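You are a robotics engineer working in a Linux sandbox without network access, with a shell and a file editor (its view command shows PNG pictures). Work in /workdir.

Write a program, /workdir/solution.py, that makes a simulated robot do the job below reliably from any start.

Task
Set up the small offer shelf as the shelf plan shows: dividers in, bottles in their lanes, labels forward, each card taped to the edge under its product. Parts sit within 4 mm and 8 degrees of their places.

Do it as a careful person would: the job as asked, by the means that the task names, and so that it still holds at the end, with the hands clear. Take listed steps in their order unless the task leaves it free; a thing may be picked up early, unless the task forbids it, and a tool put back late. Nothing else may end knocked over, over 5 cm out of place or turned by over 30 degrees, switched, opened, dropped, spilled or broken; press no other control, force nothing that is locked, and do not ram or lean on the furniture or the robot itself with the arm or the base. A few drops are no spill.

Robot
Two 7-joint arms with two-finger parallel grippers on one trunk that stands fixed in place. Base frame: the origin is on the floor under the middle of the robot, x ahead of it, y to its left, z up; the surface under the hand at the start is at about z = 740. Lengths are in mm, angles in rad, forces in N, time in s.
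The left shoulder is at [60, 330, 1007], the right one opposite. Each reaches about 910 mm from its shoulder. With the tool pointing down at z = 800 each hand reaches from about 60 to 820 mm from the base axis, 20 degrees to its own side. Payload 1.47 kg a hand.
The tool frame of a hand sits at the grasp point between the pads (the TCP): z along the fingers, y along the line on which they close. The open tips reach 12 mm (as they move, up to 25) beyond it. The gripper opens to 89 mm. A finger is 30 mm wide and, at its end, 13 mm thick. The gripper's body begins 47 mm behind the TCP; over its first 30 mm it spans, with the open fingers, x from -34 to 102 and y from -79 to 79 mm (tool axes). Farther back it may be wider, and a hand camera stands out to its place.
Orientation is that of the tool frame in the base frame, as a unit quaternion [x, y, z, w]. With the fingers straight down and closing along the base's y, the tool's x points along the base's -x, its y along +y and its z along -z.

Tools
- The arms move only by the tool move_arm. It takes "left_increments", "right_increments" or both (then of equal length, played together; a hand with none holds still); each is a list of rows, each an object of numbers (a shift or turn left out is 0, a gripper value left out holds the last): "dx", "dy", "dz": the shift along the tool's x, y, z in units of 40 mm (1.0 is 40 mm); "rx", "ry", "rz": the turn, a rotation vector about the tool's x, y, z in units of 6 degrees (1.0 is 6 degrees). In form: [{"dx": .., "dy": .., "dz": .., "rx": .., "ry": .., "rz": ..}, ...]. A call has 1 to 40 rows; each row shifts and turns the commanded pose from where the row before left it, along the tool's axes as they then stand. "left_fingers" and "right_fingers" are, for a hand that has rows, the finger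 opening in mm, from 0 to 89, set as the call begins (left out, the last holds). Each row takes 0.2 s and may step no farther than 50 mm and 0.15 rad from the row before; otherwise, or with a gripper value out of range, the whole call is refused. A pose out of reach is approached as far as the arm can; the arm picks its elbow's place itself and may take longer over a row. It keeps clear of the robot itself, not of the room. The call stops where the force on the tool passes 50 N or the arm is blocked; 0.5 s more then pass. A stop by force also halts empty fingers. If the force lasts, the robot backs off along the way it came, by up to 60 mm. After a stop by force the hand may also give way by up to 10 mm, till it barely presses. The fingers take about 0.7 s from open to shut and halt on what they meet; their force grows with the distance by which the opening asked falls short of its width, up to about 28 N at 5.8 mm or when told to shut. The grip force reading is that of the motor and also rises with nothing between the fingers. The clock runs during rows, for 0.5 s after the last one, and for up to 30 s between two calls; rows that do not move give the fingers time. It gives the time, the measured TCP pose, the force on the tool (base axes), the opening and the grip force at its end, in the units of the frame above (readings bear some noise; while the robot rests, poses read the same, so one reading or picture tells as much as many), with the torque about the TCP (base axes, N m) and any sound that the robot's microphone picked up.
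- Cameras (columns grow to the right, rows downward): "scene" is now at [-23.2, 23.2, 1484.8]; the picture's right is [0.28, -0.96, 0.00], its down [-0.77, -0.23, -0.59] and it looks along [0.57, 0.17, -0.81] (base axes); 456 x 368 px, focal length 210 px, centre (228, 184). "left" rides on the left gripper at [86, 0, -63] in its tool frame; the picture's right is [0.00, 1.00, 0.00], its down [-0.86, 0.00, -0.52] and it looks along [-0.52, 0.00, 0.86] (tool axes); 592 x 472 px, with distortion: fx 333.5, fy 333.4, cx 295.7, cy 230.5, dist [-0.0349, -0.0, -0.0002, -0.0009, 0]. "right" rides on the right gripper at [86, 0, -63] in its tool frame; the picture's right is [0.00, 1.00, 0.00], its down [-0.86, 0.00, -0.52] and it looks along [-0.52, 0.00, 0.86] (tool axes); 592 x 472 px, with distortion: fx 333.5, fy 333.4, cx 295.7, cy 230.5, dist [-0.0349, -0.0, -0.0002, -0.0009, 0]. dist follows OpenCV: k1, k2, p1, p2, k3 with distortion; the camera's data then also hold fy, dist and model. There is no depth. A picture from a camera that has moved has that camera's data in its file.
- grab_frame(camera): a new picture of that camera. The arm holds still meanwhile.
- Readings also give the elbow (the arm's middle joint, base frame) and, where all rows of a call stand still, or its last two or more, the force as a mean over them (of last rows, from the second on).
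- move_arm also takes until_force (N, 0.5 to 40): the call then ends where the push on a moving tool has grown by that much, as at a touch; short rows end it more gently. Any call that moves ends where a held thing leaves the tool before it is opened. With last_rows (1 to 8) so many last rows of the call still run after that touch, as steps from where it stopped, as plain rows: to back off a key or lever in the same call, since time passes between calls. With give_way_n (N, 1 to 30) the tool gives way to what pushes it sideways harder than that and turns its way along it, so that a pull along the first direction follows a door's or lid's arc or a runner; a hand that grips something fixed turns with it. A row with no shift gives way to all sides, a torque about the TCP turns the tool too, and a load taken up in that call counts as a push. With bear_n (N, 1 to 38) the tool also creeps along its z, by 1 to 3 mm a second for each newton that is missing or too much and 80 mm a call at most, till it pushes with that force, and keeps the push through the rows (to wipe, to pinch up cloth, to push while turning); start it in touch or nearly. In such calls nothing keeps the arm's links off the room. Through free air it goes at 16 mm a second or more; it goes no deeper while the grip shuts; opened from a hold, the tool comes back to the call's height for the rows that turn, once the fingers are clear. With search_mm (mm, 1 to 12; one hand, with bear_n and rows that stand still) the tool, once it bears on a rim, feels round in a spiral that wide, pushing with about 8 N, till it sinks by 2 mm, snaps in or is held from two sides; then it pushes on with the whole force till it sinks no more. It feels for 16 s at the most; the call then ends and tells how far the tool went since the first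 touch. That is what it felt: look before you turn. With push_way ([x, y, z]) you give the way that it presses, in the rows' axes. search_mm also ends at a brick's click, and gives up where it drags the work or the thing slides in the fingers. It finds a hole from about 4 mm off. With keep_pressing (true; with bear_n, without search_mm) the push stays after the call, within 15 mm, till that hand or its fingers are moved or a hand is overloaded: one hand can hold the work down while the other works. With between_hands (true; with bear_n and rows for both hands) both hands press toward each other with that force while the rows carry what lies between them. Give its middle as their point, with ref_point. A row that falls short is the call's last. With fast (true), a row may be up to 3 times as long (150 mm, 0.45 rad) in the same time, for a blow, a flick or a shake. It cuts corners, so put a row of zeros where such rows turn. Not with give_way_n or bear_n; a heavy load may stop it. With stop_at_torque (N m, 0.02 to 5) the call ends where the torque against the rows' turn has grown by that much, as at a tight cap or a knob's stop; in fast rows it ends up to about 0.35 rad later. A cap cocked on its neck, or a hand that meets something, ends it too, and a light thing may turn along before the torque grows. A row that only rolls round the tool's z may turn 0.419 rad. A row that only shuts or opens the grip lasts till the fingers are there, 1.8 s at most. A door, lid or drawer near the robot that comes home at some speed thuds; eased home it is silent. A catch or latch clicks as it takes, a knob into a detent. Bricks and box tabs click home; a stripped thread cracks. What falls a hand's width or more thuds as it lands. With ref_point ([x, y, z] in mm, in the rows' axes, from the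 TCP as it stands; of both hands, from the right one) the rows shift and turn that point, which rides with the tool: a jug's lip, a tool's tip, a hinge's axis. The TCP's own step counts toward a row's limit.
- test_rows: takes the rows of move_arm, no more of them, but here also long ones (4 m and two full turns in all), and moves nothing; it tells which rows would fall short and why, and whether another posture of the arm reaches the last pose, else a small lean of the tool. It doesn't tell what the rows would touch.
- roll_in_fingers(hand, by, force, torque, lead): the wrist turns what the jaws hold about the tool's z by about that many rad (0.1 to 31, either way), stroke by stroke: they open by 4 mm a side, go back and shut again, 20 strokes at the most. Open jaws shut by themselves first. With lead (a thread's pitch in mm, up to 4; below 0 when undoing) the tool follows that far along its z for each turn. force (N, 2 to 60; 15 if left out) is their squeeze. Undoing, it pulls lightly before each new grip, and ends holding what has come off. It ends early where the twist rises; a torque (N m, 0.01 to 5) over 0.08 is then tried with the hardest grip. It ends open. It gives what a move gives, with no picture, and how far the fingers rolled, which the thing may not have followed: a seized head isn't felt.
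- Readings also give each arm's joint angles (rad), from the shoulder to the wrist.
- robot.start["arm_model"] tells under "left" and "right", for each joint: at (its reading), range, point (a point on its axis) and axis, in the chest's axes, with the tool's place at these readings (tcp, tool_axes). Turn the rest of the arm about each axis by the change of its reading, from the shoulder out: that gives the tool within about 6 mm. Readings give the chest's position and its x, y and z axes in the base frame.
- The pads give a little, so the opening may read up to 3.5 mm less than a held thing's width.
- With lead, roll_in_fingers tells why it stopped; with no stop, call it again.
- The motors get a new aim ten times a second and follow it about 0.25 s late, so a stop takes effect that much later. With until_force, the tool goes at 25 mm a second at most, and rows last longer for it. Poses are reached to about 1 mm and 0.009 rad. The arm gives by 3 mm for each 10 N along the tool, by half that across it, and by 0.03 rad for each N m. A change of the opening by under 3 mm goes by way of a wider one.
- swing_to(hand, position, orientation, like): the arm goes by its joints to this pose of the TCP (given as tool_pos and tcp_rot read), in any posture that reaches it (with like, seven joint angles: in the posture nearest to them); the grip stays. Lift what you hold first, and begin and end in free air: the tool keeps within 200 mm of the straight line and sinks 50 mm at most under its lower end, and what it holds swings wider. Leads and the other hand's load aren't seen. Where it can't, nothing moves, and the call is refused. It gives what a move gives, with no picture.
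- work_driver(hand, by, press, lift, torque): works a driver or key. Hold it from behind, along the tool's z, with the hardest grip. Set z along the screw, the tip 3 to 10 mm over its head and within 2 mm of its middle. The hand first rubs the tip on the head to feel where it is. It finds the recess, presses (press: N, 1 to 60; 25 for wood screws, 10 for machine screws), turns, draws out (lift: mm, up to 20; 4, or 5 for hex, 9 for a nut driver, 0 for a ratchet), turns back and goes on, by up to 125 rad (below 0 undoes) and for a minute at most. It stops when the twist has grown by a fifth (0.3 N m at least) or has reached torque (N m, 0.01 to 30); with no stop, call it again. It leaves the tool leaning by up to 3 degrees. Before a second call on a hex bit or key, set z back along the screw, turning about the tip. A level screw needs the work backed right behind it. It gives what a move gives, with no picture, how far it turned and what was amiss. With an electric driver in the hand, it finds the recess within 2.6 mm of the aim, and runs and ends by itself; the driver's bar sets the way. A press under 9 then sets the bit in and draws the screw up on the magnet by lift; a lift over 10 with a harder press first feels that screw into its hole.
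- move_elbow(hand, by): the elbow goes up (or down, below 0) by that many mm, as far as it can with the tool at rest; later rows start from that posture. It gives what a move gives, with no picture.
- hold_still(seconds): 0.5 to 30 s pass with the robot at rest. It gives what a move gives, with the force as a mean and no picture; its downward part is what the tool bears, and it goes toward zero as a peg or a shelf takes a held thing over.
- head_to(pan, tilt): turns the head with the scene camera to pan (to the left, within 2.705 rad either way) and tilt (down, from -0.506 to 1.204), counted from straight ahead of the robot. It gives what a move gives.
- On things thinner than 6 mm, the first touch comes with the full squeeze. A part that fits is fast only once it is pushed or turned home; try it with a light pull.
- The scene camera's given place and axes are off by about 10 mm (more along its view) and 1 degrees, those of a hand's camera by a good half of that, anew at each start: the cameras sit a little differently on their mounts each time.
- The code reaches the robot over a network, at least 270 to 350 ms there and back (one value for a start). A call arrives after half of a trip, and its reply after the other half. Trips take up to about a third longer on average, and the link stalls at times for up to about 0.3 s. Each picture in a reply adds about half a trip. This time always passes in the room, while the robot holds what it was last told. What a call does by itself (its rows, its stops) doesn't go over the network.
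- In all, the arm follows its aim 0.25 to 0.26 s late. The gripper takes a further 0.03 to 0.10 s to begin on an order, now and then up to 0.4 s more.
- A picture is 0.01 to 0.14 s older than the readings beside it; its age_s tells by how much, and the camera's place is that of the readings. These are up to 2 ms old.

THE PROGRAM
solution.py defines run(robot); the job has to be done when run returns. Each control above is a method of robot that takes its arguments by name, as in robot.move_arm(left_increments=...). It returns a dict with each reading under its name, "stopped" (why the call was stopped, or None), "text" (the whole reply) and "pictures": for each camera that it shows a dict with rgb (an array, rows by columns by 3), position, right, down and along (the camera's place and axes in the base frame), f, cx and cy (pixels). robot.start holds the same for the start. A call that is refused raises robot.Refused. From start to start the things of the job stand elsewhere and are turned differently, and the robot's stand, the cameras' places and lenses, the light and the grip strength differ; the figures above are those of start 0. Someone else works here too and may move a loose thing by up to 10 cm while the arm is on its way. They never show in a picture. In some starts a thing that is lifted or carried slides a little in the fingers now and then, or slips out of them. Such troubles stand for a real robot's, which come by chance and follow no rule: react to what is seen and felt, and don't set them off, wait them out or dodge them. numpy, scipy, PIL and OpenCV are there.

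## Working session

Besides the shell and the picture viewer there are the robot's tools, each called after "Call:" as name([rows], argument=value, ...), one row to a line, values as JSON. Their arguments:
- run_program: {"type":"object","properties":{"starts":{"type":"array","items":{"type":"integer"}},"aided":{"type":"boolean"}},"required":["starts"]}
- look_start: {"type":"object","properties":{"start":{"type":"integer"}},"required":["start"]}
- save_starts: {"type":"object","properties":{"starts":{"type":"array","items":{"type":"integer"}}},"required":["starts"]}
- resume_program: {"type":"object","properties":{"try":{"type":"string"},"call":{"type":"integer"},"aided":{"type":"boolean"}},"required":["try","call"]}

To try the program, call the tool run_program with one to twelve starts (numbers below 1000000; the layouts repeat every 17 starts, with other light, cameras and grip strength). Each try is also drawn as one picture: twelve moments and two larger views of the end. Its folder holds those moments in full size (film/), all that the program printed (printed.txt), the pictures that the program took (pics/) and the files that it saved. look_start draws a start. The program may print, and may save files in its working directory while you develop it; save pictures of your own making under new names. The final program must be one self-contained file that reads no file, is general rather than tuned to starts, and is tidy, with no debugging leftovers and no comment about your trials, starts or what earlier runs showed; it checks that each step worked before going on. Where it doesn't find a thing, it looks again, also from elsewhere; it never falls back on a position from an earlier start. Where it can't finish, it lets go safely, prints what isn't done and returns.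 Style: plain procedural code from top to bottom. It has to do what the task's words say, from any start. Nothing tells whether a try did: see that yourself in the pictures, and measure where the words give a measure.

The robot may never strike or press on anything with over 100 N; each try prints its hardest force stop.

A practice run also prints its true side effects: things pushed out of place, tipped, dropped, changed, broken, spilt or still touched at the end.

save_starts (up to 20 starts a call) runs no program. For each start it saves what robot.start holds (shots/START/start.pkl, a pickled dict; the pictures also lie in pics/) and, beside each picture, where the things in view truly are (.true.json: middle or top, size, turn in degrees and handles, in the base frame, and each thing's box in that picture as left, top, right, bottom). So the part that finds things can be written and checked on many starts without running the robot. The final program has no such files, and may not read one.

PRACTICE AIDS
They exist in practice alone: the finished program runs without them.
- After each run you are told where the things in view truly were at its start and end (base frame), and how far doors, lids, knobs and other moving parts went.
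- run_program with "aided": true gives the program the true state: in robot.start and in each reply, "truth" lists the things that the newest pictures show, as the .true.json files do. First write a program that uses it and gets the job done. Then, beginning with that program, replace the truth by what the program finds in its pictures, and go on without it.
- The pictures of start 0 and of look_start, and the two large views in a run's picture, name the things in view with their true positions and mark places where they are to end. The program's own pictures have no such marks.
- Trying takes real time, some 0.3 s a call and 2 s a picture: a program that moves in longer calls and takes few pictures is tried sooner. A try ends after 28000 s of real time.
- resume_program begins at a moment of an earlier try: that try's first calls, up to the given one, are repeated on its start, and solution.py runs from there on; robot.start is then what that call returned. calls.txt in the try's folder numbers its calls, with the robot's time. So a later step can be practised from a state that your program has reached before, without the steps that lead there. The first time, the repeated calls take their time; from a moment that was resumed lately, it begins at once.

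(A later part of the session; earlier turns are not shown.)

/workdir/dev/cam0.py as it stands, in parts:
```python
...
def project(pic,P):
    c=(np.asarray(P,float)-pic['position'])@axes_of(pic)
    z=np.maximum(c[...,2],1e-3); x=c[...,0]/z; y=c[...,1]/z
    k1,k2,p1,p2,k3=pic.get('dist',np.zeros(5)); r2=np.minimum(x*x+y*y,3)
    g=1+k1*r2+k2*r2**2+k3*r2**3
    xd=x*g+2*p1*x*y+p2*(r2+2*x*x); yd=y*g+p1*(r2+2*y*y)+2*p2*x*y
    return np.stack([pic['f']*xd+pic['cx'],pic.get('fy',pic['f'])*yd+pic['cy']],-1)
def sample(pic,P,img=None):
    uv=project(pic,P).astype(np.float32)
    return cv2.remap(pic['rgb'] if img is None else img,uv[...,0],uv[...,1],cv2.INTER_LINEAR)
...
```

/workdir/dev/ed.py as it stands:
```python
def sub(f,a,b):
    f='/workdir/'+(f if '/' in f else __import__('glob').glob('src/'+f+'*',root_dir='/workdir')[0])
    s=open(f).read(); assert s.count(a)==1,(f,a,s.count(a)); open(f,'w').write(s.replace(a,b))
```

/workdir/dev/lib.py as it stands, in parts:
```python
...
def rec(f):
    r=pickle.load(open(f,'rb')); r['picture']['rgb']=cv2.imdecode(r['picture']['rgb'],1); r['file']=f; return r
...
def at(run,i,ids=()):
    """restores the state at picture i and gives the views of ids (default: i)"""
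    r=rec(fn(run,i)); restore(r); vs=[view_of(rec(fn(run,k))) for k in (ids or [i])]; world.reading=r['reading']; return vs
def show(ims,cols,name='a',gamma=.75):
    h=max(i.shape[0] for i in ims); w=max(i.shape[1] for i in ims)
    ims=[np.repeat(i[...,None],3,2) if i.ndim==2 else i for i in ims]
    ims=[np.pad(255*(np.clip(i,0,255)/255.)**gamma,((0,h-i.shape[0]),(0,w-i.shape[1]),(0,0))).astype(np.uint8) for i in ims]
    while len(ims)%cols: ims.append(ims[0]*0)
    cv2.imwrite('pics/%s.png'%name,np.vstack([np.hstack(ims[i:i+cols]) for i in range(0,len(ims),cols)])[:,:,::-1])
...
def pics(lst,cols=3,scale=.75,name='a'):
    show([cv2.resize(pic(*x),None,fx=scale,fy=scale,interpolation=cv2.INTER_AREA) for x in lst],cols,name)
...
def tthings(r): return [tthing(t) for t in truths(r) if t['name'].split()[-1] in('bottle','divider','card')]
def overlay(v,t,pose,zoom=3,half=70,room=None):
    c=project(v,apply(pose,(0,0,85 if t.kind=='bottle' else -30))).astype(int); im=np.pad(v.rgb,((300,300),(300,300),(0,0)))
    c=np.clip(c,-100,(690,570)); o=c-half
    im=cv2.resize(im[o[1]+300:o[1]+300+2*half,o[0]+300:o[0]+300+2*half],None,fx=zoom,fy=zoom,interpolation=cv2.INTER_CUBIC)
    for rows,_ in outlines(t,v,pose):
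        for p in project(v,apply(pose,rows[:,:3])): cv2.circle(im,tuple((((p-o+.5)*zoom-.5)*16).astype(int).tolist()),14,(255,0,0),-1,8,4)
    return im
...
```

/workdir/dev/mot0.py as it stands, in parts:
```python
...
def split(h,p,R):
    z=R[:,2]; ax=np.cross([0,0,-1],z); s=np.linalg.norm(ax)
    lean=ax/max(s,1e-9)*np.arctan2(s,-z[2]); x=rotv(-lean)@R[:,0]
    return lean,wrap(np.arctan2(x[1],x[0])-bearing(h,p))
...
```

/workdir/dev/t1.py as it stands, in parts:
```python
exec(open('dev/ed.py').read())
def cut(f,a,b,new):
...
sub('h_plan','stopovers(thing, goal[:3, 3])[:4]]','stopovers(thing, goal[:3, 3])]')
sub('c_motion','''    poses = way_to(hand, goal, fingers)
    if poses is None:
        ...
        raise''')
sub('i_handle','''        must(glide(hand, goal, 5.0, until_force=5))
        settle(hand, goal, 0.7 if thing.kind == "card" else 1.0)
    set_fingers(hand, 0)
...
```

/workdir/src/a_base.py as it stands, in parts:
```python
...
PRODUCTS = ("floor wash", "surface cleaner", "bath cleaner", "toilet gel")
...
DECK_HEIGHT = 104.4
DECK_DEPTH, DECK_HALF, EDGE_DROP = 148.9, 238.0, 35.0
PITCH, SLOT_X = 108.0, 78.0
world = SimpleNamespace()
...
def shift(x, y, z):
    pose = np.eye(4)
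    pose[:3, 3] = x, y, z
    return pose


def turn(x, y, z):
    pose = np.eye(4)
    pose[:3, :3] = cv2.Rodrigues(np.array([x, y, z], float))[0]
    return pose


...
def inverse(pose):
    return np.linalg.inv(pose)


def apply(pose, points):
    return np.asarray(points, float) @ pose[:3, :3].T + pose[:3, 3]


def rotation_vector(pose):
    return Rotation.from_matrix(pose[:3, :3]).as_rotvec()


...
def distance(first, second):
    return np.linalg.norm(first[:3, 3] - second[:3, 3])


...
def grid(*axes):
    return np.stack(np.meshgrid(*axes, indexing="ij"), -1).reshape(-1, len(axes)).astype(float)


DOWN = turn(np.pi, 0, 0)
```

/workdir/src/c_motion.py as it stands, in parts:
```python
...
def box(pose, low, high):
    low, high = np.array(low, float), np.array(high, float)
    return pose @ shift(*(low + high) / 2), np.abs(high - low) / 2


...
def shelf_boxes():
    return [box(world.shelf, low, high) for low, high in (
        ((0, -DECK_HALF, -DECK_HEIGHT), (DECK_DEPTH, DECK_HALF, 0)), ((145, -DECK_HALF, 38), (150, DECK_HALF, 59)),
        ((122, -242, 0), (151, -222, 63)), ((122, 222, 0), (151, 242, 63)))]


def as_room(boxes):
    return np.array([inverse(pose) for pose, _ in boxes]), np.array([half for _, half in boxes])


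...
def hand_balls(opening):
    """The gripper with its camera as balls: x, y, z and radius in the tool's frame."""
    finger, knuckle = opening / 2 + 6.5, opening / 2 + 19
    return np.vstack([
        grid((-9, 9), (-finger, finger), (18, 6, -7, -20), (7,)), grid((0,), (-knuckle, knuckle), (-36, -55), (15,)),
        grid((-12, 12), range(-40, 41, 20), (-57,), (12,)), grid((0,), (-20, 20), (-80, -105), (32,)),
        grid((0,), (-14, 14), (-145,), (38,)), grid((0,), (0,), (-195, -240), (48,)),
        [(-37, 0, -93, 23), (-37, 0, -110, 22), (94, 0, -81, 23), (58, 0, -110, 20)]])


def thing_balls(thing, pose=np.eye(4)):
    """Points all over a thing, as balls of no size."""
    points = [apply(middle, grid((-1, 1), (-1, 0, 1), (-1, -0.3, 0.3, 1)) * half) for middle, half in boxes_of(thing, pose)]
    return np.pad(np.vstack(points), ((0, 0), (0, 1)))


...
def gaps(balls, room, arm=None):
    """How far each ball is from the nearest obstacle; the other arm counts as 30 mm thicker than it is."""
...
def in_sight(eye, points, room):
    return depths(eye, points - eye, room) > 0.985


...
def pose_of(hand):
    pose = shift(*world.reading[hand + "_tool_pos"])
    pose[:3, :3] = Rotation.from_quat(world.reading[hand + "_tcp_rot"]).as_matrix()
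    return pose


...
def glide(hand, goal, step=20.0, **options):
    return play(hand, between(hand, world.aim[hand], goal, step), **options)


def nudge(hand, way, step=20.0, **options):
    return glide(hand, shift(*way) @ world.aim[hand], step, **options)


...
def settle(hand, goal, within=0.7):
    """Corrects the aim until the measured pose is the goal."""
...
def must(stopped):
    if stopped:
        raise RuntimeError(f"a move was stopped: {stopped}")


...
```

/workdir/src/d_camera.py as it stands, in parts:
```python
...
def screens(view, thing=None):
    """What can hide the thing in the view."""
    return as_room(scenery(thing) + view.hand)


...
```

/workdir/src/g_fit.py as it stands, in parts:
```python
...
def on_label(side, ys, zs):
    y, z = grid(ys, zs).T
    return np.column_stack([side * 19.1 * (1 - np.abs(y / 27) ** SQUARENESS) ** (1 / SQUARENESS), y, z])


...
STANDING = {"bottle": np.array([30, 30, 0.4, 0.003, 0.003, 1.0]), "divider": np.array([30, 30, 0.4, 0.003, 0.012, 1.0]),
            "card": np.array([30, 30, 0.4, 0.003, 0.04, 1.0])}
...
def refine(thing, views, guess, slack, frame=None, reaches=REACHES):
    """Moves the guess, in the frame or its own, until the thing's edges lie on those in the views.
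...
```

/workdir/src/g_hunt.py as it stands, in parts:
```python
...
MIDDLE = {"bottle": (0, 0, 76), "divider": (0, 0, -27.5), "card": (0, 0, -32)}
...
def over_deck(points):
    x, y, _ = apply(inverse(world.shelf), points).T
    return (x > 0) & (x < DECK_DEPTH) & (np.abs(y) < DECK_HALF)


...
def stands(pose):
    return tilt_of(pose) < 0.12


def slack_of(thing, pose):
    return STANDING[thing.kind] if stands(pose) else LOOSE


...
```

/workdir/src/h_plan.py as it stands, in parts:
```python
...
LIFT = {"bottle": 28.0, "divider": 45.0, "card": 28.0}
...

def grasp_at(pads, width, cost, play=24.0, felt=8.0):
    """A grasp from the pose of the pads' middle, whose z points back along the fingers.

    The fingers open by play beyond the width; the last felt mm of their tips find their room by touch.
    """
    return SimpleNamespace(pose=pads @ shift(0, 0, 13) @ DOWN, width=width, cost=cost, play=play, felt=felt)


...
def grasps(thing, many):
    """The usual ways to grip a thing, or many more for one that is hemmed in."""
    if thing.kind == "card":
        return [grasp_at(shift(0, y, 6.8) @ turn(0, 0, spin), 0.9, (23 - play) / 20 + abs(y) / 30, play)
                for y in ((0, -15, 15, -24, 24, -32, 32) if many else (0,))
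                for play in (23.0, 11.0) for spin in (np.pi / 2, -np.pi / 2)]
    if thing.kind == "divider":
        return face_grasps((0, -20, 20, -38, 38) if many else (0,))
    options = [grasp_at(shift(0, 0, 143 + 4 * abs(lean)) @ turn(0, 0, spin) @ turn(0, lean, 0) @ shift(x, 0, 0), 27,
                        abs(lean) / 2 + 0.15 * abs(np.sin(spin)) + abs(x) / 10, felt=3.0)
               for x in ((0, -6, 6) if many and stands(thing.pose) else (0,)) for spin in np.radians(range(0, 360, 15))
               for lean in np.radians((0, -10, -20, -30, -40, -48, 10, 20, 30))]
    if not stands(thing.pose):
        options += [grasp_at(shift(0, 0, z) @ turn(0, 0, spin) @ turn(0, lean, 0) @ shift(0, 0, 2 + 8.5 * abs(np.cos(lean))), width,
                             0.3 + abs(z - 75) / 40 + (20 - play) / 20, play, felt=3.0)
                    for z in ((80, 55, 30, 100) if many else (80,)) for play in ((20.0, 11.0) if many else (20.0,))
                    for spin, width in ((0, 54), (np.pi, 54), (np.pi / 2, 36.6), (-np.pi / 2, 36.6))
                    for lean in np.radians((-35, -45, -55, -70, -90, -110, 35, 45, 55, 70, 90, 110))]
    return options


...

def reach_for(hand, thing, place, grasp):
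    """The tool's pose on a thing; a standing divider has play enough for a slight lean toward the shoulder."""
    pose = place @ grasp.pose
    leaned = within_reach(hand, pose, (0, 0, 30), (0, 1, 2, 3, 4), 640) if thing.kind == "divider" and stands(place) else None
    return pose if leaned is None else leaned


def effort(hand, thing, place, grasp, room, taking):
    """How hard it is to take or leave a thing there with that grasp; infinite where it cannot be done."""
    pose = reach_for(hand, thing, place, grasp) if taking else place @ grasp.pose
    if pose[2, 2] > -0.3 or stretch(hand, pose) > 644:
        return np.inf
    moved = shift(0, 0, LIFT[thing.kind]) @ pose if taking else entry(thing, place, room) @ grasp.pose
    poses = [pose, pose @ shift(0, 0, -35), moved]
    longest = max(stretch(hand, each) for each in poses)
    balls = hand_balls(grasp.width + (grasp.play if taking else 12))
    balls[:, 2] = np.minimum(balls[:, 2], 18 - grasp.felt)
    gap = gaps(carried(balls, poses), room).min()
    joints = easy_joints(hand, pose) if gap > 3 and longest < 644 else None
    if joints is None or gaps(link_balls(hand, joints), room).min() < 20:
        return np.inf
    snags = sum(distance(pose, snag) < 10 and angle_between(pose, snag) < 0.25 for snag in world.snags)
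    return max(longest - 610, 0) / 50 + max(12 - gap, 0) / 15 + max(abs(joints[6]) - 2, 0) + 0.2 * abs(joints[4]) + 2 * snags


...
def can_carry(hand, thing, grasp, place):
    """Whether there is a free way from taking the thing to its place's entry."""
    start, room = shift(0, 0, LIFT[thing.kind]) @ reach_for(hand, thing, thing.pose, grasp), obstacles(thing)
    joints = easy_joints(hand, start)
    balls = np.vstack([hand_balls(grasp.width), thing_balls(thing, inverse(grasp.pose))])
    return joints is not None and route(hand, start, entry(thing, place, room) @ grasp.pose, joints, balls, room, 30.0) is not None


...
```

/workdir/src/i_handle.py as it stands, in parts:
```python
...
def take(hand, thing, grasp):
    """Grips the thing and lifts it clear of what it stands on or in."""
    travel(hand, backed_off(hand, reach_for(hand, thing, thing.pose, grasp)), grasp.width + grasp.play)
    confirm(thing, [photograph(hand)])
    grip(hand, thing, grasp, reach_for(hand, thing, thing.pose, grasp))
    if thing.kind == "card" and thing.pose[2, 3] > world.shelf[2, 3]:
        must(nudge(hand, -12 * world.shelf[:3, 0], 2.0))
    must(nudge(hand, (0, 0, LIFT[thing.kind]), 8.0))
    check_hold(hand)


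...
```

View /workdir/pics/a.png

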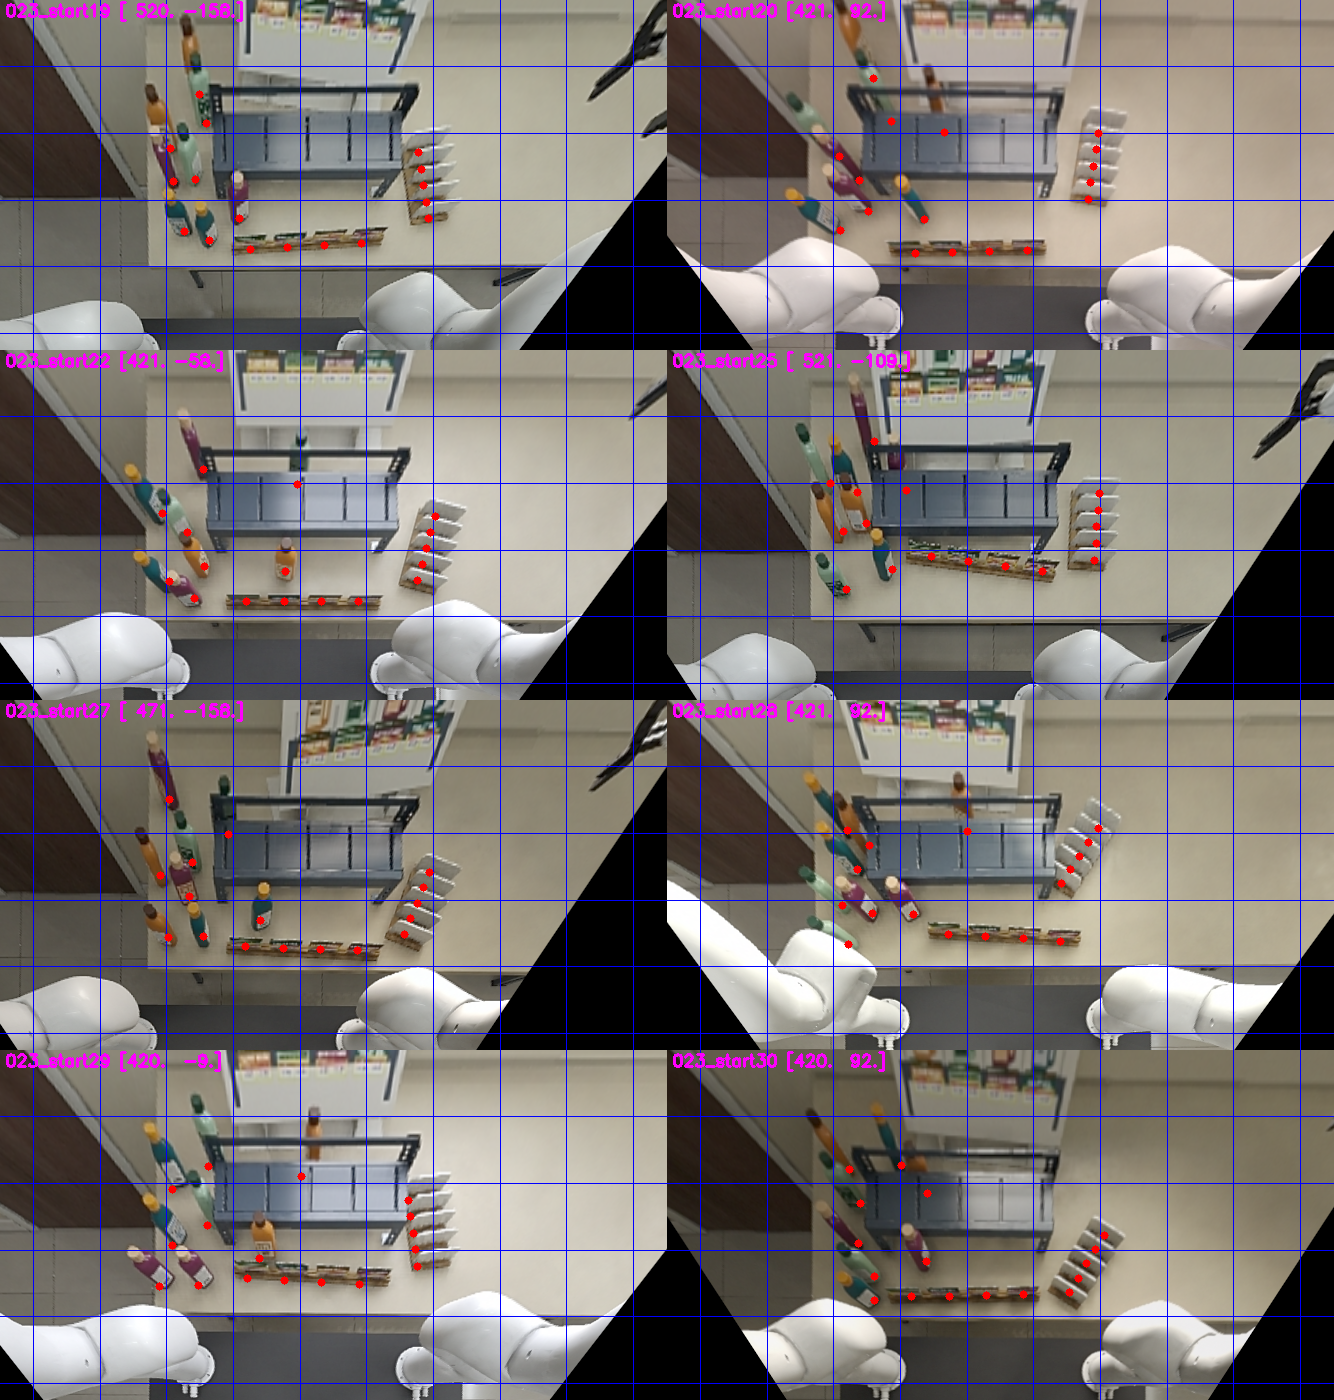

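```bash
cd /workdir && export OMP_NUM_THREADS=1 OPENBLAS_NUM_THREADS=1 && cat > /tmp/e1.py <<'E'
exec(open('dev/ed.py').read())
sub('c_motion','''    finger, knuckle = opening / 2 + 6.5, opening / 2 + 19
    return np.vstack([
        grid((-9, 9), (-finger, finger), (18, 6, -7, -20), (7,)), grid((0,), (-knuckle, knuckle), (-36, -55), (15,)),
        grid((-12, 12), range(-40, 41, 20), (-57,), (12,)), grid((0,), (-20, 20), (-80, -105), (32,)),
        grid((0,), (-14, 14), (-145,), (38,)), grid((0,), (0,), (-195, -240), (48,)),
        [(-37, 0, -93, 23), (-37, 0, -110, 22), (94, 0, -81, 23), (58, 0, -110, 20)]])
''','''    half, link = opening / 2, -17 - opening / 6
    side = np.vstack([
        grid((-9, 9), (half + 6.5,), (18,), (7,)), grid((-9, 9), (half + 8,), (6, -7, -20), (7,)),
        grid((0,), (half + 23, half + 34.5), (link,), (6,)), [(0, half + 32, link - 15, 9)],
        grid((0,), (half + 19,), (-36, -55), (15,)), grid((-18, 0, 18), (43.5,), (-53.5,), (7,)),
        grid((-13, 13), (10, 32), (-58.5,), (12,)), grid((0,), (20,), (-80, -105), (32,)), [(0, 14, -145, 38)]])
    return np.vstack([side, side * (1, -1, 1, 1), grid((0,), (0,), (-195, -240), (48,)),
                      [(-37, 0, -93, 23), (-37, 0, -110, 22), (94, 0, -81, 23), (58, 0, -110, 20)]])
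''')
sub('h_plan','''def grasp_at(pads, width, cost, play=24.0, felt=8.0):
    """A grasp from the pose of the pads' middle, whose z points back along the fingers.

    The fingers open by play beyond the width; the last felt mm of their tips find their room by touch.
    """
    return SimpleNamespace(pose=pads @ shift(0, 0, 13) @ DOWN, width=width, cost=cost, play=play, felt=felt)
''','''def grasp_at(pads, width, cost, play=24.0, felt=8.0, skew=0.0):
    """A grasp from the pose of the pads' middle, whose z points back along the fingers.

    The fingers open by play beyond the width; the last felt mm of their tips find their room by touch.
    They come to a card turned by skew about its top edge, and set it square to themselves as they shut.
    """
    return SimpleNamespace(pose=pads @ shift(0, 0, 13) @ DOWN, width=width, cost=cost, play=play, felt=felt, skew=skew)
''')
sub('h_plan','''        return [grasp_at(shift(0, y, 6.8) @ turn(0, 0, spin), 0.9, (23 - play) / 20 + abs(y) / 30, play)
                for y in ((0, -15, 15, -24, 24, -32, 32) if many else (0,))
                for play in (23.0, 11.0) for spin in (np.pi / 2, -np.pi / 2)]''','''        return [grasp_at(shift(0, y, 6.8) @ turn(0, 0, spin), 0.9, (23 - play) / 20 + abs(y) / 30 - 4 * skew, play, skew=skew)
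                for y in ((0, -15, 15, -24, 24, -32, 32) if many else (0,)) for play in (23.0, 11.0)
                for skew in (0, -0.08, -0.16, -0.25, -0.35)[:5 if many else 3] for spin in (np.pi / 2, -np.pi / 2)]''')
sub('h_plan','''def reach_for(hand, thing, place, grasp):
    """The tool's pose on a thing; a standing divider has play enough for a slight lean toward the shoulder."""
    pose = place @ grasp.pose
''','''def way_out(thing, place):
    """The level shift that takes a thing from under or against the shelf before it is lifted; a rack's slots are open-ended."""
    middle = apply(place, MIDDLE[thing.kind])
    if over_deck(middle) and middle[2] > world.shelf[2, 3]:
        return np.zeros(3)
    axes = [place[:3, 1]] if thing.kind == "divider" and stands(place) else world.shelf[:3, :2].T
    ways = (side * length * axis for length in (0, 12, 24, 45, 70, 100) for axis in axes for side in (-1, 1))
    balls, shelf = thing_balls(thing, place), as_room([box(world.shelf, (0, -POST_HALF, -200), (151, POST_HALF, 200))])
    return next((way for way in ways if gaps(balls + (*way, 0), shelf).min() > 8), np.zeros(3))


def lift_off(thing, place):
    """The move that takes a thing clear of what it stands on or in."""
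    return shift(*way_out(thing, place) + (0, 0, LIFT[thing.kind]))


def reach_for(hand, thing, place, grasp):
    """The tool's pose on a thing; a standing divider has play enough for a slight lean toward the shoulder."""
    pose = place @ turn(0, grasp.skew, 0) @ grasp.pose
''')
sub('h_plan','moved = shift(0, 0, LIFT[thing.kind]) @ pose if taking','moved = lift_off(thing, place) @ pose if taking')
sub('h_plan','start, room = shift(0, 0, LIFT[thing.kind]) @ reach_for','start, room = lift_off(thing, thing.pose) @ reach_for')
sub('a_base','DECK_DEPTH, DECK_HALF, EDGE_DROP = 148.9, 238.0, 35.0','DECK_DEPTH, DECK_HALF, POST_HALF = 148.9, 238.0, 242.0')
sub('c_motion','''((0, -DECK_HALF, -DECK_HEIGHT), (DECK_DEPTH, DECK_HALF, 0)), ((145, -DECK_HALF, 38), (150, DECK_HALF, 59)),
        ((122, -242, 0), (151, -222, 63)), ((122, 222, 0), (151, 242, 63)))]''','''((0, -POST_HALF, -DECK_HEIGHT), (DECK_DEPTH, POST_HALF, 0)), ((145, -DECK_HALF, 38), (150, DECK_HALF, 59)),
        ((122, -POST_HALF, 0), (151, -222, 63)), ((122, 222, 0), (151, POST_HALF, 63)))]''')
sub('i_handle','''        must(glide(hand, goal, 5.0, until_force=5))
        settle(hand, goal, 0.7 if thing.kind == "card" else 1.0)''','''        stopped = glide(hand, goal, 5.0, until_force=5)
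        short = apply(inverse(pose_of(hand)), goal[:3, 3])[2]
        must(stopped if short > (1.0 if thing.kind == "card" else 4.0) else None)
        settle(hand, goal @ shift(0, 0, min(-short - 1.2, 0)) if stopped else goal, 0.7 if thing.kind == "card" else 1.0)''')
sub('i_handle','''    if thing.kind == "card" and thing.pose[2, 3] > world.shelf[2, 3]:
        must(nudge(hand, -12 * world.shelf[:3, 0], 2.0))
''','''    if way_out(thing, thing.pose).any():
        must(nudge(hand, way_out(thing, thing.pose) + (0, 0, 2), 3.0))
''')
E
python3 /tmp/e1.py && cat dev/fake.py && cat dev/t_card.py | head -30; cat dev/t_fall.py
```

```text
# kinematic stand-in for the robot, to try the planning offline
import pickle, json
class Fake:
    class Refused(Exception): pass
    def __init__(s, n, env):
        s.e = env; s.start = pickle.load(open('/workdir/shots/%d/start.pkl' % n, 'rb')); s.r = dict(s.start); s.n = n
        env['load_arms'](s.start); s.q = {h: env['np'].array(s.r[h + '_joint angles']) for h in ('left', 'right')}
        env['world'].reading = s.r
        s.T = {h: env['pose_of'](h) for h in s.q}; s.rows = 0; s.calls = 0; s.swings = 0; s.pics = 0
    def out(s):
        np = s.e['np']; r = dict(s.r); r['text'] = ''; r['stopped'] = None; s.calls += 1
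        for h in s.q:
            r[h + '_tool_pos'] = s.T[h][:3, 3].tolist(); r[h + '_tcp_rot'] = s.e['Rotation'].from_matrix(s.T[h][:3, :3]).as_quat().tolist(); r[h + '_joint angles'] = s.q[h].tolist()
        s.r = r; return dict(r)
    def move_arm(s, **a):
        e = s.e; np = e['np']
        for h in s.q:
            if h + '_fingers' in a: s.r[h + '_width'] = a[h + '_fingers']
            rows = a.get(h + '_increments', []); assert len(rows) <= 40
            for row in rows:
                d = np.array([row.get(k, 0) for k in ('dx', 'dy', 'dz')]) * 40; w = np.array([row.get(k, 0) for k in ('rx', 'ry', 'rz')]) * np.radians(6)
                assert np.linalg.norm(d) <= 50 and np.linalg.norm(w) <= .15, (d, w)
                s.T[h] = s.T[h] @ e['shift'](*d) @ e['turn'](*w); q = e['solve_joints'](h, s.T[h], s.q[h], 0.0); s.rows += 1
                if q is None:
                    r = s.out(); r['text'] = 'out of reach'; print('FAKE out of reach', h, s.T[h][:3, 3], e['stretch'](h, s.T[h]), s.q[h]); return r
                s.q[h] = q
        return s.out()
    def swing_to(s, hand, position, orientation, like):
        s.q[hand] = s.e['np'].array(like); s.swings += 1; return s.out()
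    def head_to(s, **a): return s.out()
    def hold_still(s, **a): return s.out()
    def grab_frame(s, camera):
        s.pics += 1; return dict(pictures=s.start['pictures'], text='', stopped=None)
exec(open('dev/lib.py').read())
np.set_printoptions(precision=2)
for run in sorted(glob.glob('runs/02[01]_start*')):
    run=run[5:]
    vs=at(run,16,[14,15,16]); T={t.product:t for v in vs for t in tthings(v.rec) if t.kind=='card'}
    o=run
    for t in world.things:
        if t.kind=='card':
            locate(t,vs,False); f=world.dbg
            o+=' | %s '%t.product[:4]
            if t.pose is None: o+='NONE %s'%(f and (round(f.share,2),round(f.likely,2)),); continue
            vv=[unexplained(v,screens(v,t),[]) for v in f.views]; band = grid((0,), range(-42, 43, 3), (-20, -23.5, -27))
            sh=np.sort([likeness(vv, [(p + " card", 1, band, -1)], t.pose[None])[0] for p in PRODUCTS])
            o+='%.2f %.2f y%4.0f e%s %s'%(f.share,f.likely,apply(inverse(world.shelf),t.pose[:3,3])[1],'%.0f'%distance(t.pose,T[t.product].pose) if t.product in T else '?',sh[-2:])
    print(o)
exec(open('dev/lib.py').read())
import copy
kind=sys.argv[1]; seeds=[int(x) for x in sys.argv[2:]] if len(sys.argv)>4 else range(int(sys.argv[2]),int(sys.argv[3]))
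runs=[r[5:] for r in sorted(glob.glob('runs/02[01]_*'))+sorted(glob.glob('runs/019_*')) if os.path.exists(r+'/survey.pkl')]
def park(h): put(h,park_pose(h)); world.opening[h]=40
def setup(seed):
    rng=np.random.default_rng(seed); run=runs[seed%len(runs)]
    at(run,16); restore(pickle.load(open('runs/%s/survey.pkl'%run,'rb'))); world.snags=[]
    for h in HANDS: park(h)
    world.things=[t for t in world.things if t.pose is not None]
    k=rng.integers(0,5) if kind=='divider' else rng.integers(5,13)
    used=[]
    order=world.places[:5]+[world.places[5+i] for i in (3,7,2,6,1,5,0,4)]
    for p in order[:k+1]:
        c=[t for t in world.things if (t.kind,t.product)==(p.kind,p.product) and not any(t is u for u in used)]
        if not c: continue
        t=c[rng.integers(len(c))]; used.append(t); home=t.pose; t.pose=p.pose.copy()
    room=as_room(scenery(t)[1:]); balls=thing_balls(t); balls=np.vstack([balls,(balls[::2]+balls[1::2])/2, thing_balls(t)*(0,1,1,1)])
    for _ in range(999):
        u=rng.random()**2.5; xy=home[:2,3]*(1-u)+p.pose[:2,3]*u+rng.normal(size=2)*45
        g=float(ground_under(np.array([*xy,0]))); 
        pose=upright(*xy,g+(2.5 if kind=='divider' else 18.3),rng.random()*6.3)@turn(0,np.pi/2*rng.choice((-1,1)),0)@shift(*-np.array(MIDDLE[kind]))
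        if gaps(carried(balls,[shift(0,0,1)@pose]),room).min()>0.5: break
    t.pose=pose
    return run,t,p
def play_out(t,p):
    log=[]
    for n in range(5):
        leg=choose_leg(t,p.pose)
        if leg is None: return False,log
        hand,g,end=leg
        if end is None:
            world.load[hand],world.grasp[hand]=t,g; put(hand,shift(0,0,45)@t.pose@g.pose); world.reading[hand+'_width']=world.opening[hand]=g.width; o=OTHER[hand]
            for place,g2 in itertools.islice(meetings(hand,p.pose),12):
                if way_to(hand,place@g.pose) is not None: break
            else: world.load[hand]=None; return False,log+['no meeting']
            put(hand,place@g.pose)
            if way_to(o,backed_off(o,place@g2.pose),29) is None: world.load[hand]=None; return False,log+['no way to meeting']
            put(o,place@g2.pose); world.load[hand]=None; world.load[o],world.grasp[o]=t,g2; world.reading[o+'_width']=world.opening[o]=5
            world.opening[hand]=g.width+12; put(hand,backed_off(hand,world.aim[hand]))
            if way_to(hand,park_pose(hand)) is None: world.load[o]=None; return False,log+['no way to park']
            park(hand)
            end=next((e for e in [p.pose,p.pose@turn(0,0,np.pi)]+stopovers(t,p.pose[:3,3]) if effort(o,t,e,g2,obstacles(),False)<np.inf),None)
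            ok=end is not None and way_to(o,entry(t,end,obstacles())@g2.pose) is not None
            world.load[o]=None; park(o)
            if not ok: return False,log+['no way after meeting']
            log.append('%s>%s %s %s'%(hand[0],o[0],g.pose[:3,3].round(),g2.pose[:3,3].round()))
        else: log.append('%s w%d %s'%(hand[0],g.width,'stand' if stands(end) else 'lie'))
        t.pose=end.copy()
        if sits(t,p): return True,log
    return False,log
if __name__=='__main__':
  for seed in seeds:
    run,t,p=setup(seed); pos=apply(inverse(world.shelf),middle_of(t)); ax=(inverse(world.shelf)@t.pose)[:2,2]; t0=time.time()
    ok,log=play_out(t,p); print(seed,run[4:],'OK  ' if ok else 'FAIL',pos.round(),ax,log,'%.0fs'%(time.time()-t0),flush=True)
```

```bash
cd /workdir && export OMP_NUM_THREADS=1 OPENBLAS_NUM_THREADS=1 && grep -B8 -A12 TROUBLE runs/023_start20/moves.txt | grep -v review | cut -c1-200 | head -20; python3 -c "
exec(open('dev/lib.py').read())
pics([('023_start22',i) for i in (86,87,88,89)]+[('023_start20',i) for i in (164,165)],3,1.0)
"
```

```text
539 move_arm t=1364.7 r 18 [400.2 -99.5 845.2] w 0.4 F [-1.7, 0.3, 0.3] q [-0.1, -0.2, 0.7, 2.7, -0.5, 0.3, -0.4] stopped in row 10 (right hand): the force on the tool changed by as much as was asked;
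540 move_arm t=1366.2 r 3 [ 389.2 -100.5  845.8] w 0.4 F [-1.3, 0.4, 0.0] q [-0.0, -0.2, 0.7, 2.7, -0.5, 0.3, -0.4]  
541 move_arm t=1368.3 r 6 [ 359.8 -100.7  909.9] w 0.4 F [-0.5, 0.1, -0.1] q [0.3, -0.5, 0.5, 2.8, -0.2, 0.5, -0.7]  
## MOVE surface cleaner card [-161.72  155.31  -34.25] -> [-0.8 54.   6.8]
542 move_arm t=1373.9 r 23 [ 379.9 -560.8 1130.3] w 0.4 F [-0.4, 0.4, -0.4] q [-0.4, -0.3, -0.2, 1.8, -0.0, 1.6, 0.0]  
543 move_arm t=1382.7 l 39 [203.1 154.3 859.7] w 0.0 F [0.7, 0.3, 0.8] q [0.6, -0.0, 0.7, 2.5, -0.4, 1.5, -1.6]  
544 pic v165 left ['look_from', 'look_at_face', 'view_face']
## v165 confirm surface cleaner card 0.70 [93 78 34] [101  92  91] d [-0.26 -0.3   0.35] [ 0.01 -0.38 -0.18] mid [260.03 246.34 778.39]
## TROUBLE the surface cleaner card is not where it was
545 move_arm t=1387.1 l 7 [189.1 110.4 897.7] w 0.0 F [-1.1, 0.1, 0.6] q [0.6, 0.0, 0.8, 2.3, -0.4, 1.6, -1.6]  
546 move_arm t=1389.8 l 9 [ 189.   110.7 1017.4] w 0.0 F [-0.2, -0.8, 0.2] q [0.6, -0.2, 0.7, 2.2, -0.3, 1.9, -1.8]  
547 move_arm t=1395.1 l 21 [ 282.1  311.6 1054.3] w 0.0 F [-0.1, 0.1, 0.9] q [0.4, -0.6, -0.6, 2.3, 0.2, 1.8, -2.4]  
548 pic v166 left ['look_from', 'look', 'look_round']
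549 swing_to t=1397.6 l 0 [ 282.2  311.9 1054.7] w 0.0 F [0.1, -0.4, -0.7] q [-0.3, -0.5, -0.1, 2.3, 0.3, 1.9, -2.7]  
550 move_arm t=1401.3 l 14 [ 280.9  366.4 1037.2] w 0.0 F [0.8, -0.5, -0.3] q [-0.5, -0.5, -0.2, 2.4, 0.5, 1.8, -2.2]  
551 pic v167 left ['look_from', 'look', 'look_round']
552 move_arm t=1404.5 l 8 [ 282.7  204.3 1063.1] w 0.0 F [-1.3, 0.8, -0.2] q [-0.4, -0.9, 0.4, 2.4, 0.5, 1.7, -1.7]  
553 pic v168 left ['look_from', 'look', 'look_round']
554 swing_to t=1407.0 l 0 [ 282.9  203.8 1062.8] w 0.0 F [0.1, 0.7, 0.2] q [0.3, -0.8, -0.0, 2.4, 0.2, 1.5, -1.3]  
```

View /workdir/pics/a.png

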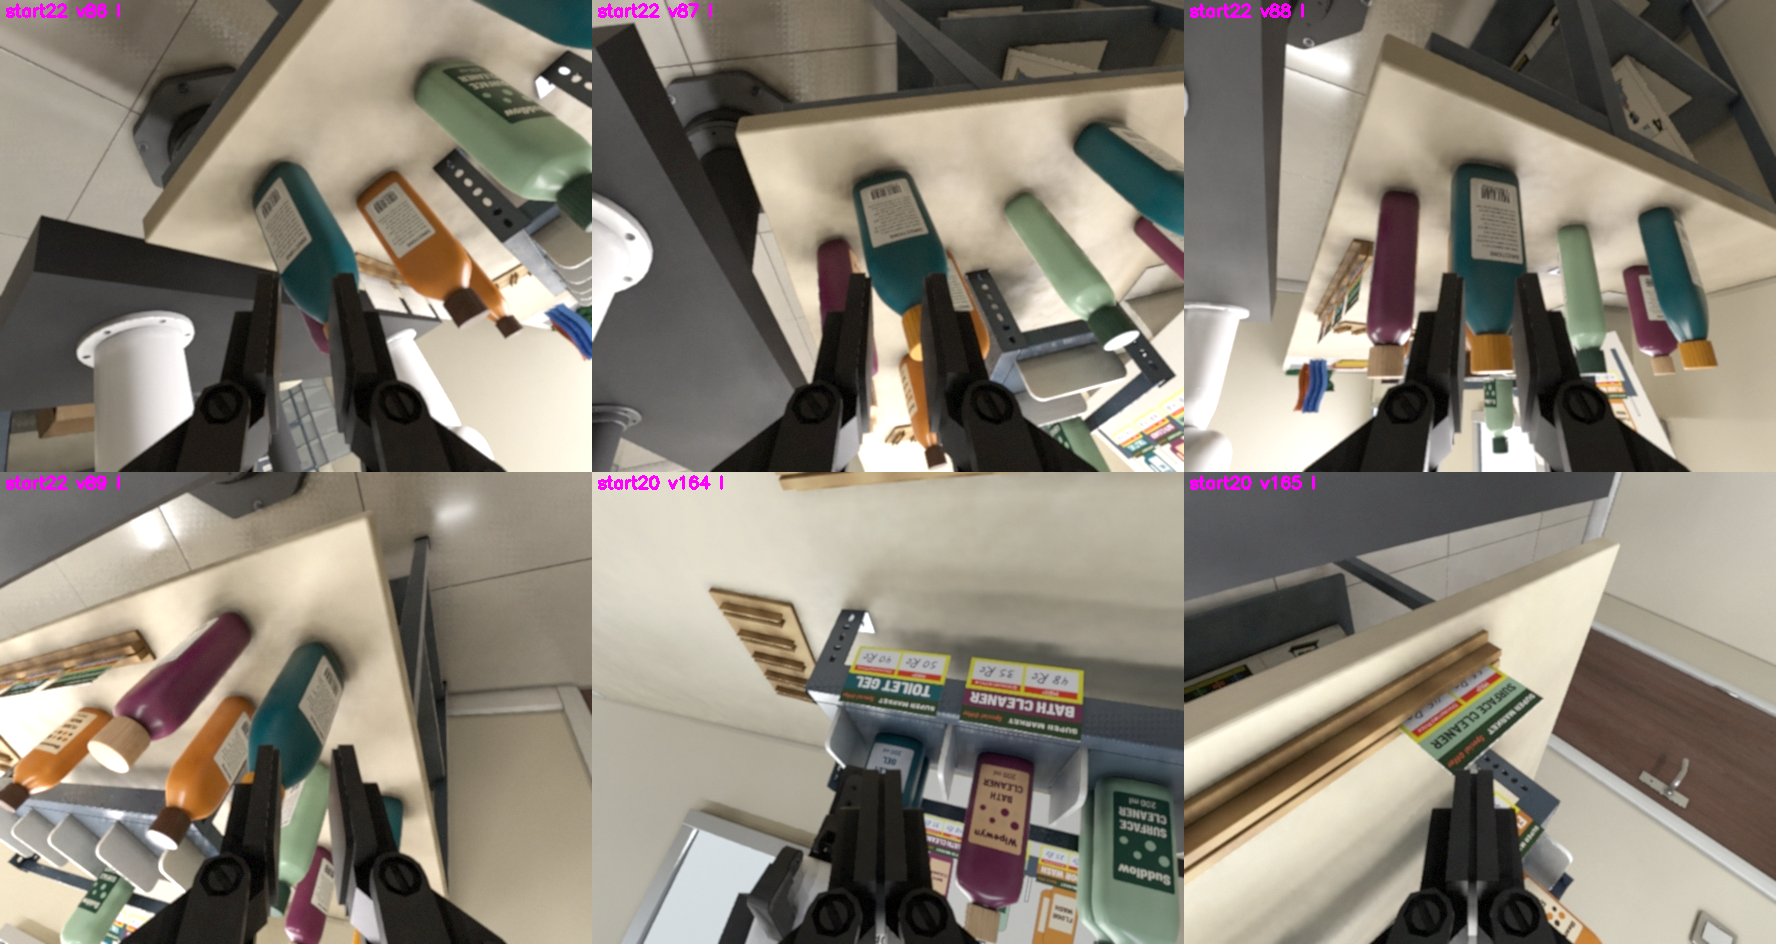

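```bash
cd /workdir && export OMP_NUM_THREADS=1 OPENBLAS_NUM_THREADS=1 && cat > dev/t_label.py <<'E'
exec(open('dev/lib.py').read())
np.set_printoptions(precision=2)
rows=[]
for run in sorted(glob.glob('runs/023_*'))+sorted(glob.glob('runs/021_*')):
    run=run[5:]; L=open('runs/%s/moves.txt'%run).read().split('\n')
    for a,b in zip(L,L[1:]):
        if 'view_face' in a and 'confirm' in b and 'bottle' in b:
            i=int(a.split()[2][1:]); v=at(run,i)[0]; t=v.rec['focus']
            eye = apply(inverse(t.pose), v.eye) - (0, 0, 60); side = 1 if eye[0] > 0 else -1
            spots = apply(t.pose, on_label(side, range(-14, 15), range(51, 68))); pixels = project(v, spots)
            c1=(sample(v.clear, pixels) > 0.99); c2=in_sight(v.eye, spots, screens(v, t))
            colours = sample(cv2.GaussianBlur(v.rgb, (0, 0), 1.2), pixels[c1]) + 1; raw=colours.mean(0)
            colours /= colours.mean(1, keepdims=True)
            g1,g2=np.ptp(colours, axis=1).mean(), 3 * np.linalg.norm(colours.std(0))
            tr=min([x for x in tthings(v.rec) if x.kind=='bottle'],key=lambda x:distance(x.pose,t.pose)); front=apply(inverse(tr.pose),v.eye)[0]<0
            rows.append((t.product,front,g1+g2,g1,g2,run,i,c1.mean(),c2.mean(),raw,world.cast.get(v.camera)))
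for p in PRODUCTS:
    for f in (0,1):
        R=sorted([r for r in rows if r[0]==p and r[1]==f],key=lambda r:r[2]); print(p,'front' if f else 'back',len(R),np.array([r[2] for r in R]))
for r in rows:
    if .18<r[2]<.42 or r[7]<.9 or r[8]<.9: print(r[0],r[1],np.array(r[2:5]),r[5:7],np.array(r[7:9]),r[9].round())
E
python3 dev/t_label.py
```

```text
floor wash back 9 [0.04 0.05 0.05 0.1  0.12 0.14 0.2  0.22 0.23]
floor wash front 10 [0.72 0.78 0.9  0.91 0.93 0.94 1.03 1.2  1.22 1.31]
surface cleaner back 4 [0.03 0.06 0.2  0.22]
surface cleaner front 10 [0.7  0.74 0.76 0.86 0.86 0.88 0.88 0.92 0.94 0.98]
bath cleaner back 9 [0.05 0.07 0.08 0.09 0.14 0.21 0.24 0.26 0.3 ]
bath cleaner front 9 [0.91 0.91 0.93 0.95 0.97 1.   1.04 1.07 1.17]
toilet gel back 14 [0.03 0.04 0.06 0.08 0.11 0.14 0.18 0.19 0.24 0.25 0.25 0.28 0.29 0.29]
toilet gel front 5 [0.7  0.94 0.96 0.98 1.18]
bath cleaner False [0.3  0.12 0.19] ('023_start19', 94) [1.   0.52] [116. 131. 120.]
floor wash False [0.23 0.15 0.07] ('023_start20', 66) [1. 1.] [83. 80. 72.]
floor wash False [0.2  0.13 0.07] ('023_start20', 67) [1. 1.] [109. 107.  95.]
toilet gel False [0.25 0.23 0.02] ('023_start22', 86) [1. 1.] [76. 72. 60.]
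toilet gel False [0.24 0.21 0.02] ('023_start22', 87) [1. 1.] [79. 75. 63.]
toilet gel False [0.25 0.23 0.02] ('023_start22', 88) [1. 1.] [69. 65. 54.]
toilet gel False [0.28 0.25 0.02] ('023_start22', 89) [1. 1.] [69. 65. 53.]
toilet gel False [0.29 0.27 0.02] ('023_start22', 115) [1. 1.] [88. 82. 66.]
toilet gel False [0.29 0.27 0.02] ('023_start22', 116) [1. 1.] [67. 63. 51.]
toilet gel False [0.19 0.17 0.02] ('023_start22', 117) [1. 1.] [90. 88. 76.]
bath cleaner False [0.26 0.23 0.03] ('023_start22', 157) [1. 1.] [95. 91. 75.]
bath cleaner False [0.24 0.21 0.03] ('023_start22', 158) [1. 1.] [88. 85. 71.]
bath cleaner False [0.21 0.19 0.02] ('023_start25', 57) [1. 1.] [95. 91. 78.]
floor wash False [0.14 0.11 0.03] ('023_start25', 130) [1.  0.9] [95. 92. 85.]
floor wash False [0.22 0.19 0.04] ('023_start25', 131) [1. 1.] [137. 129. 113.]
toilet gel True [0.94 0.23 0.71] ('023_start28', 73) [1.   0.69] [144. 142. 130.]
surface cleaner False [0.22 0.19 0.02] ('023_start29', 106) [1. 1.] [100.  96.  82.]
surface cleaner False [0.2  0.16 0.04] ('023_start30', 122) [1. 1.] [112. 105.  95.]
```

```bash
cd /workdir && export OMP_NUM_THREADS=1 OPENBLAS_NUM_THREADS=1 && grep "surface cleaner card" runs/023_start20/moves.txt | cut -c1-170 | head -12; python3 -c "
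exec(open('dev/lib.py').read())
np.set_printoptions(precision=2)
v=at('023_start20',165)[0]; t=v.rec['focus']
f=refine(t,[v],t.pose,slack_of(t,t.pose)); print(f.share,f.agree,f.expected,(inverse(t.pose)@f.pose)[:3,3],np.degrees(rotation_vector(inverse(t.pose)@f.pose)))
vs=at('023_start20',165,[14,15,16,165])
for s in (STANDING['card'],np.array([30,30,.4,.003,.12,1])):
  f=refine(t,vs,t.pose,s); print(f.share,f.agree,f.expected,(inverse(t.pose)@f.pose)[:3,3],np.degrees(rotation_vector(inverse(t.pose)@f.pose)))
show([overlay(v,t,t.pose,4,90),overlay(v,t,f.pose,4,90)],2)
"; grep -h "confirm.*card" runs/023_*/moves.txt | awk '{for(i=1;i<=NF;i++) if($i=="card") print $(i+1)}' | sort -n | head -20 | tr '\n' ' '
```

```text
## locate v16 surface cleaner card 0.87 0.86 ([260.1, 246.6, 778.0], 2)
## MOVE surface cleaner card [-161.72  155.31  -34.25] -> [-0.8 54.   6.8]
## v165 confirm surface cleaner card 0.70 [93 78 34] [101  92  91] d [-0.26 -0.3   0.35] [ 0.01 -0.38 -0.18] mid [260.03 246.34 778.39]
## TROUBLE the surface cleaner card is not where it was
## locate v168 surface cleaner card None False
## locate v171 surface cleaner card 0.75 0.52 ([262.6, 247.9, 778.0], 2)
## MOVE surface cleaner card [-159.08  156.53  -34.26] -> [-0.8 54.   6.8]
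## v172 confirm surface cleaner card 0.81 [80 23 82] [101  24  93] d [-0.23 -0.81 -0.11] [0.01 0.24 0.04] mid [262.27 247.05 777.91]
## v173 confirm surface cleaner card 0.88 [20 87 60] [25 93 62] d [ 0.17 -0.69 -0.09] [ 0.    1.57 -0.05] mid [261.59 246.35 777.81]
## v176 load surface cleaner card 0.76 [40 90] [ 56 105] d [ 0.67 -0.03 -0.34] [ 0.1  -0.32  0.27] mid [409.12 145.17 904.98]
## v178 load surface cleaner card 0.86 [ 46 111] [ 58 115] d [-0.39  0.79  0.43] [-0.08 -0.22 -0.25] mid [413.83 146.63 833.4 ]
## v180 load surface cleaner card 0.88 [ 47 103] [ 54 107] d [-0.34  0.31  0.04] [-0.41  0.01 -0.32] mid [414.04 145.86 823.74]
0.8469387755102041 [83] [88] [ 2.46 -0.14 -0.  ] [0.01 1.67 0.09]
0.6972789115646258 [93 78  0 34] [101  92   0  91] [-0.26 -0.3   0.35] [ 0.01 -0.38 -0.18]
0.6972789115646258 [93 78  0 34] [101  92   0  91] [-0.28 -0.3   0.35] [ 0.01 -0.43 -0.18]
0.67 0.67 0.70 0.70 0.72 0.73 0.74 0.74 0.75 0.77 0.77 0.77 0.78 0.79 0.79 0.79 0.79 0.79 0.80 0.81 
```

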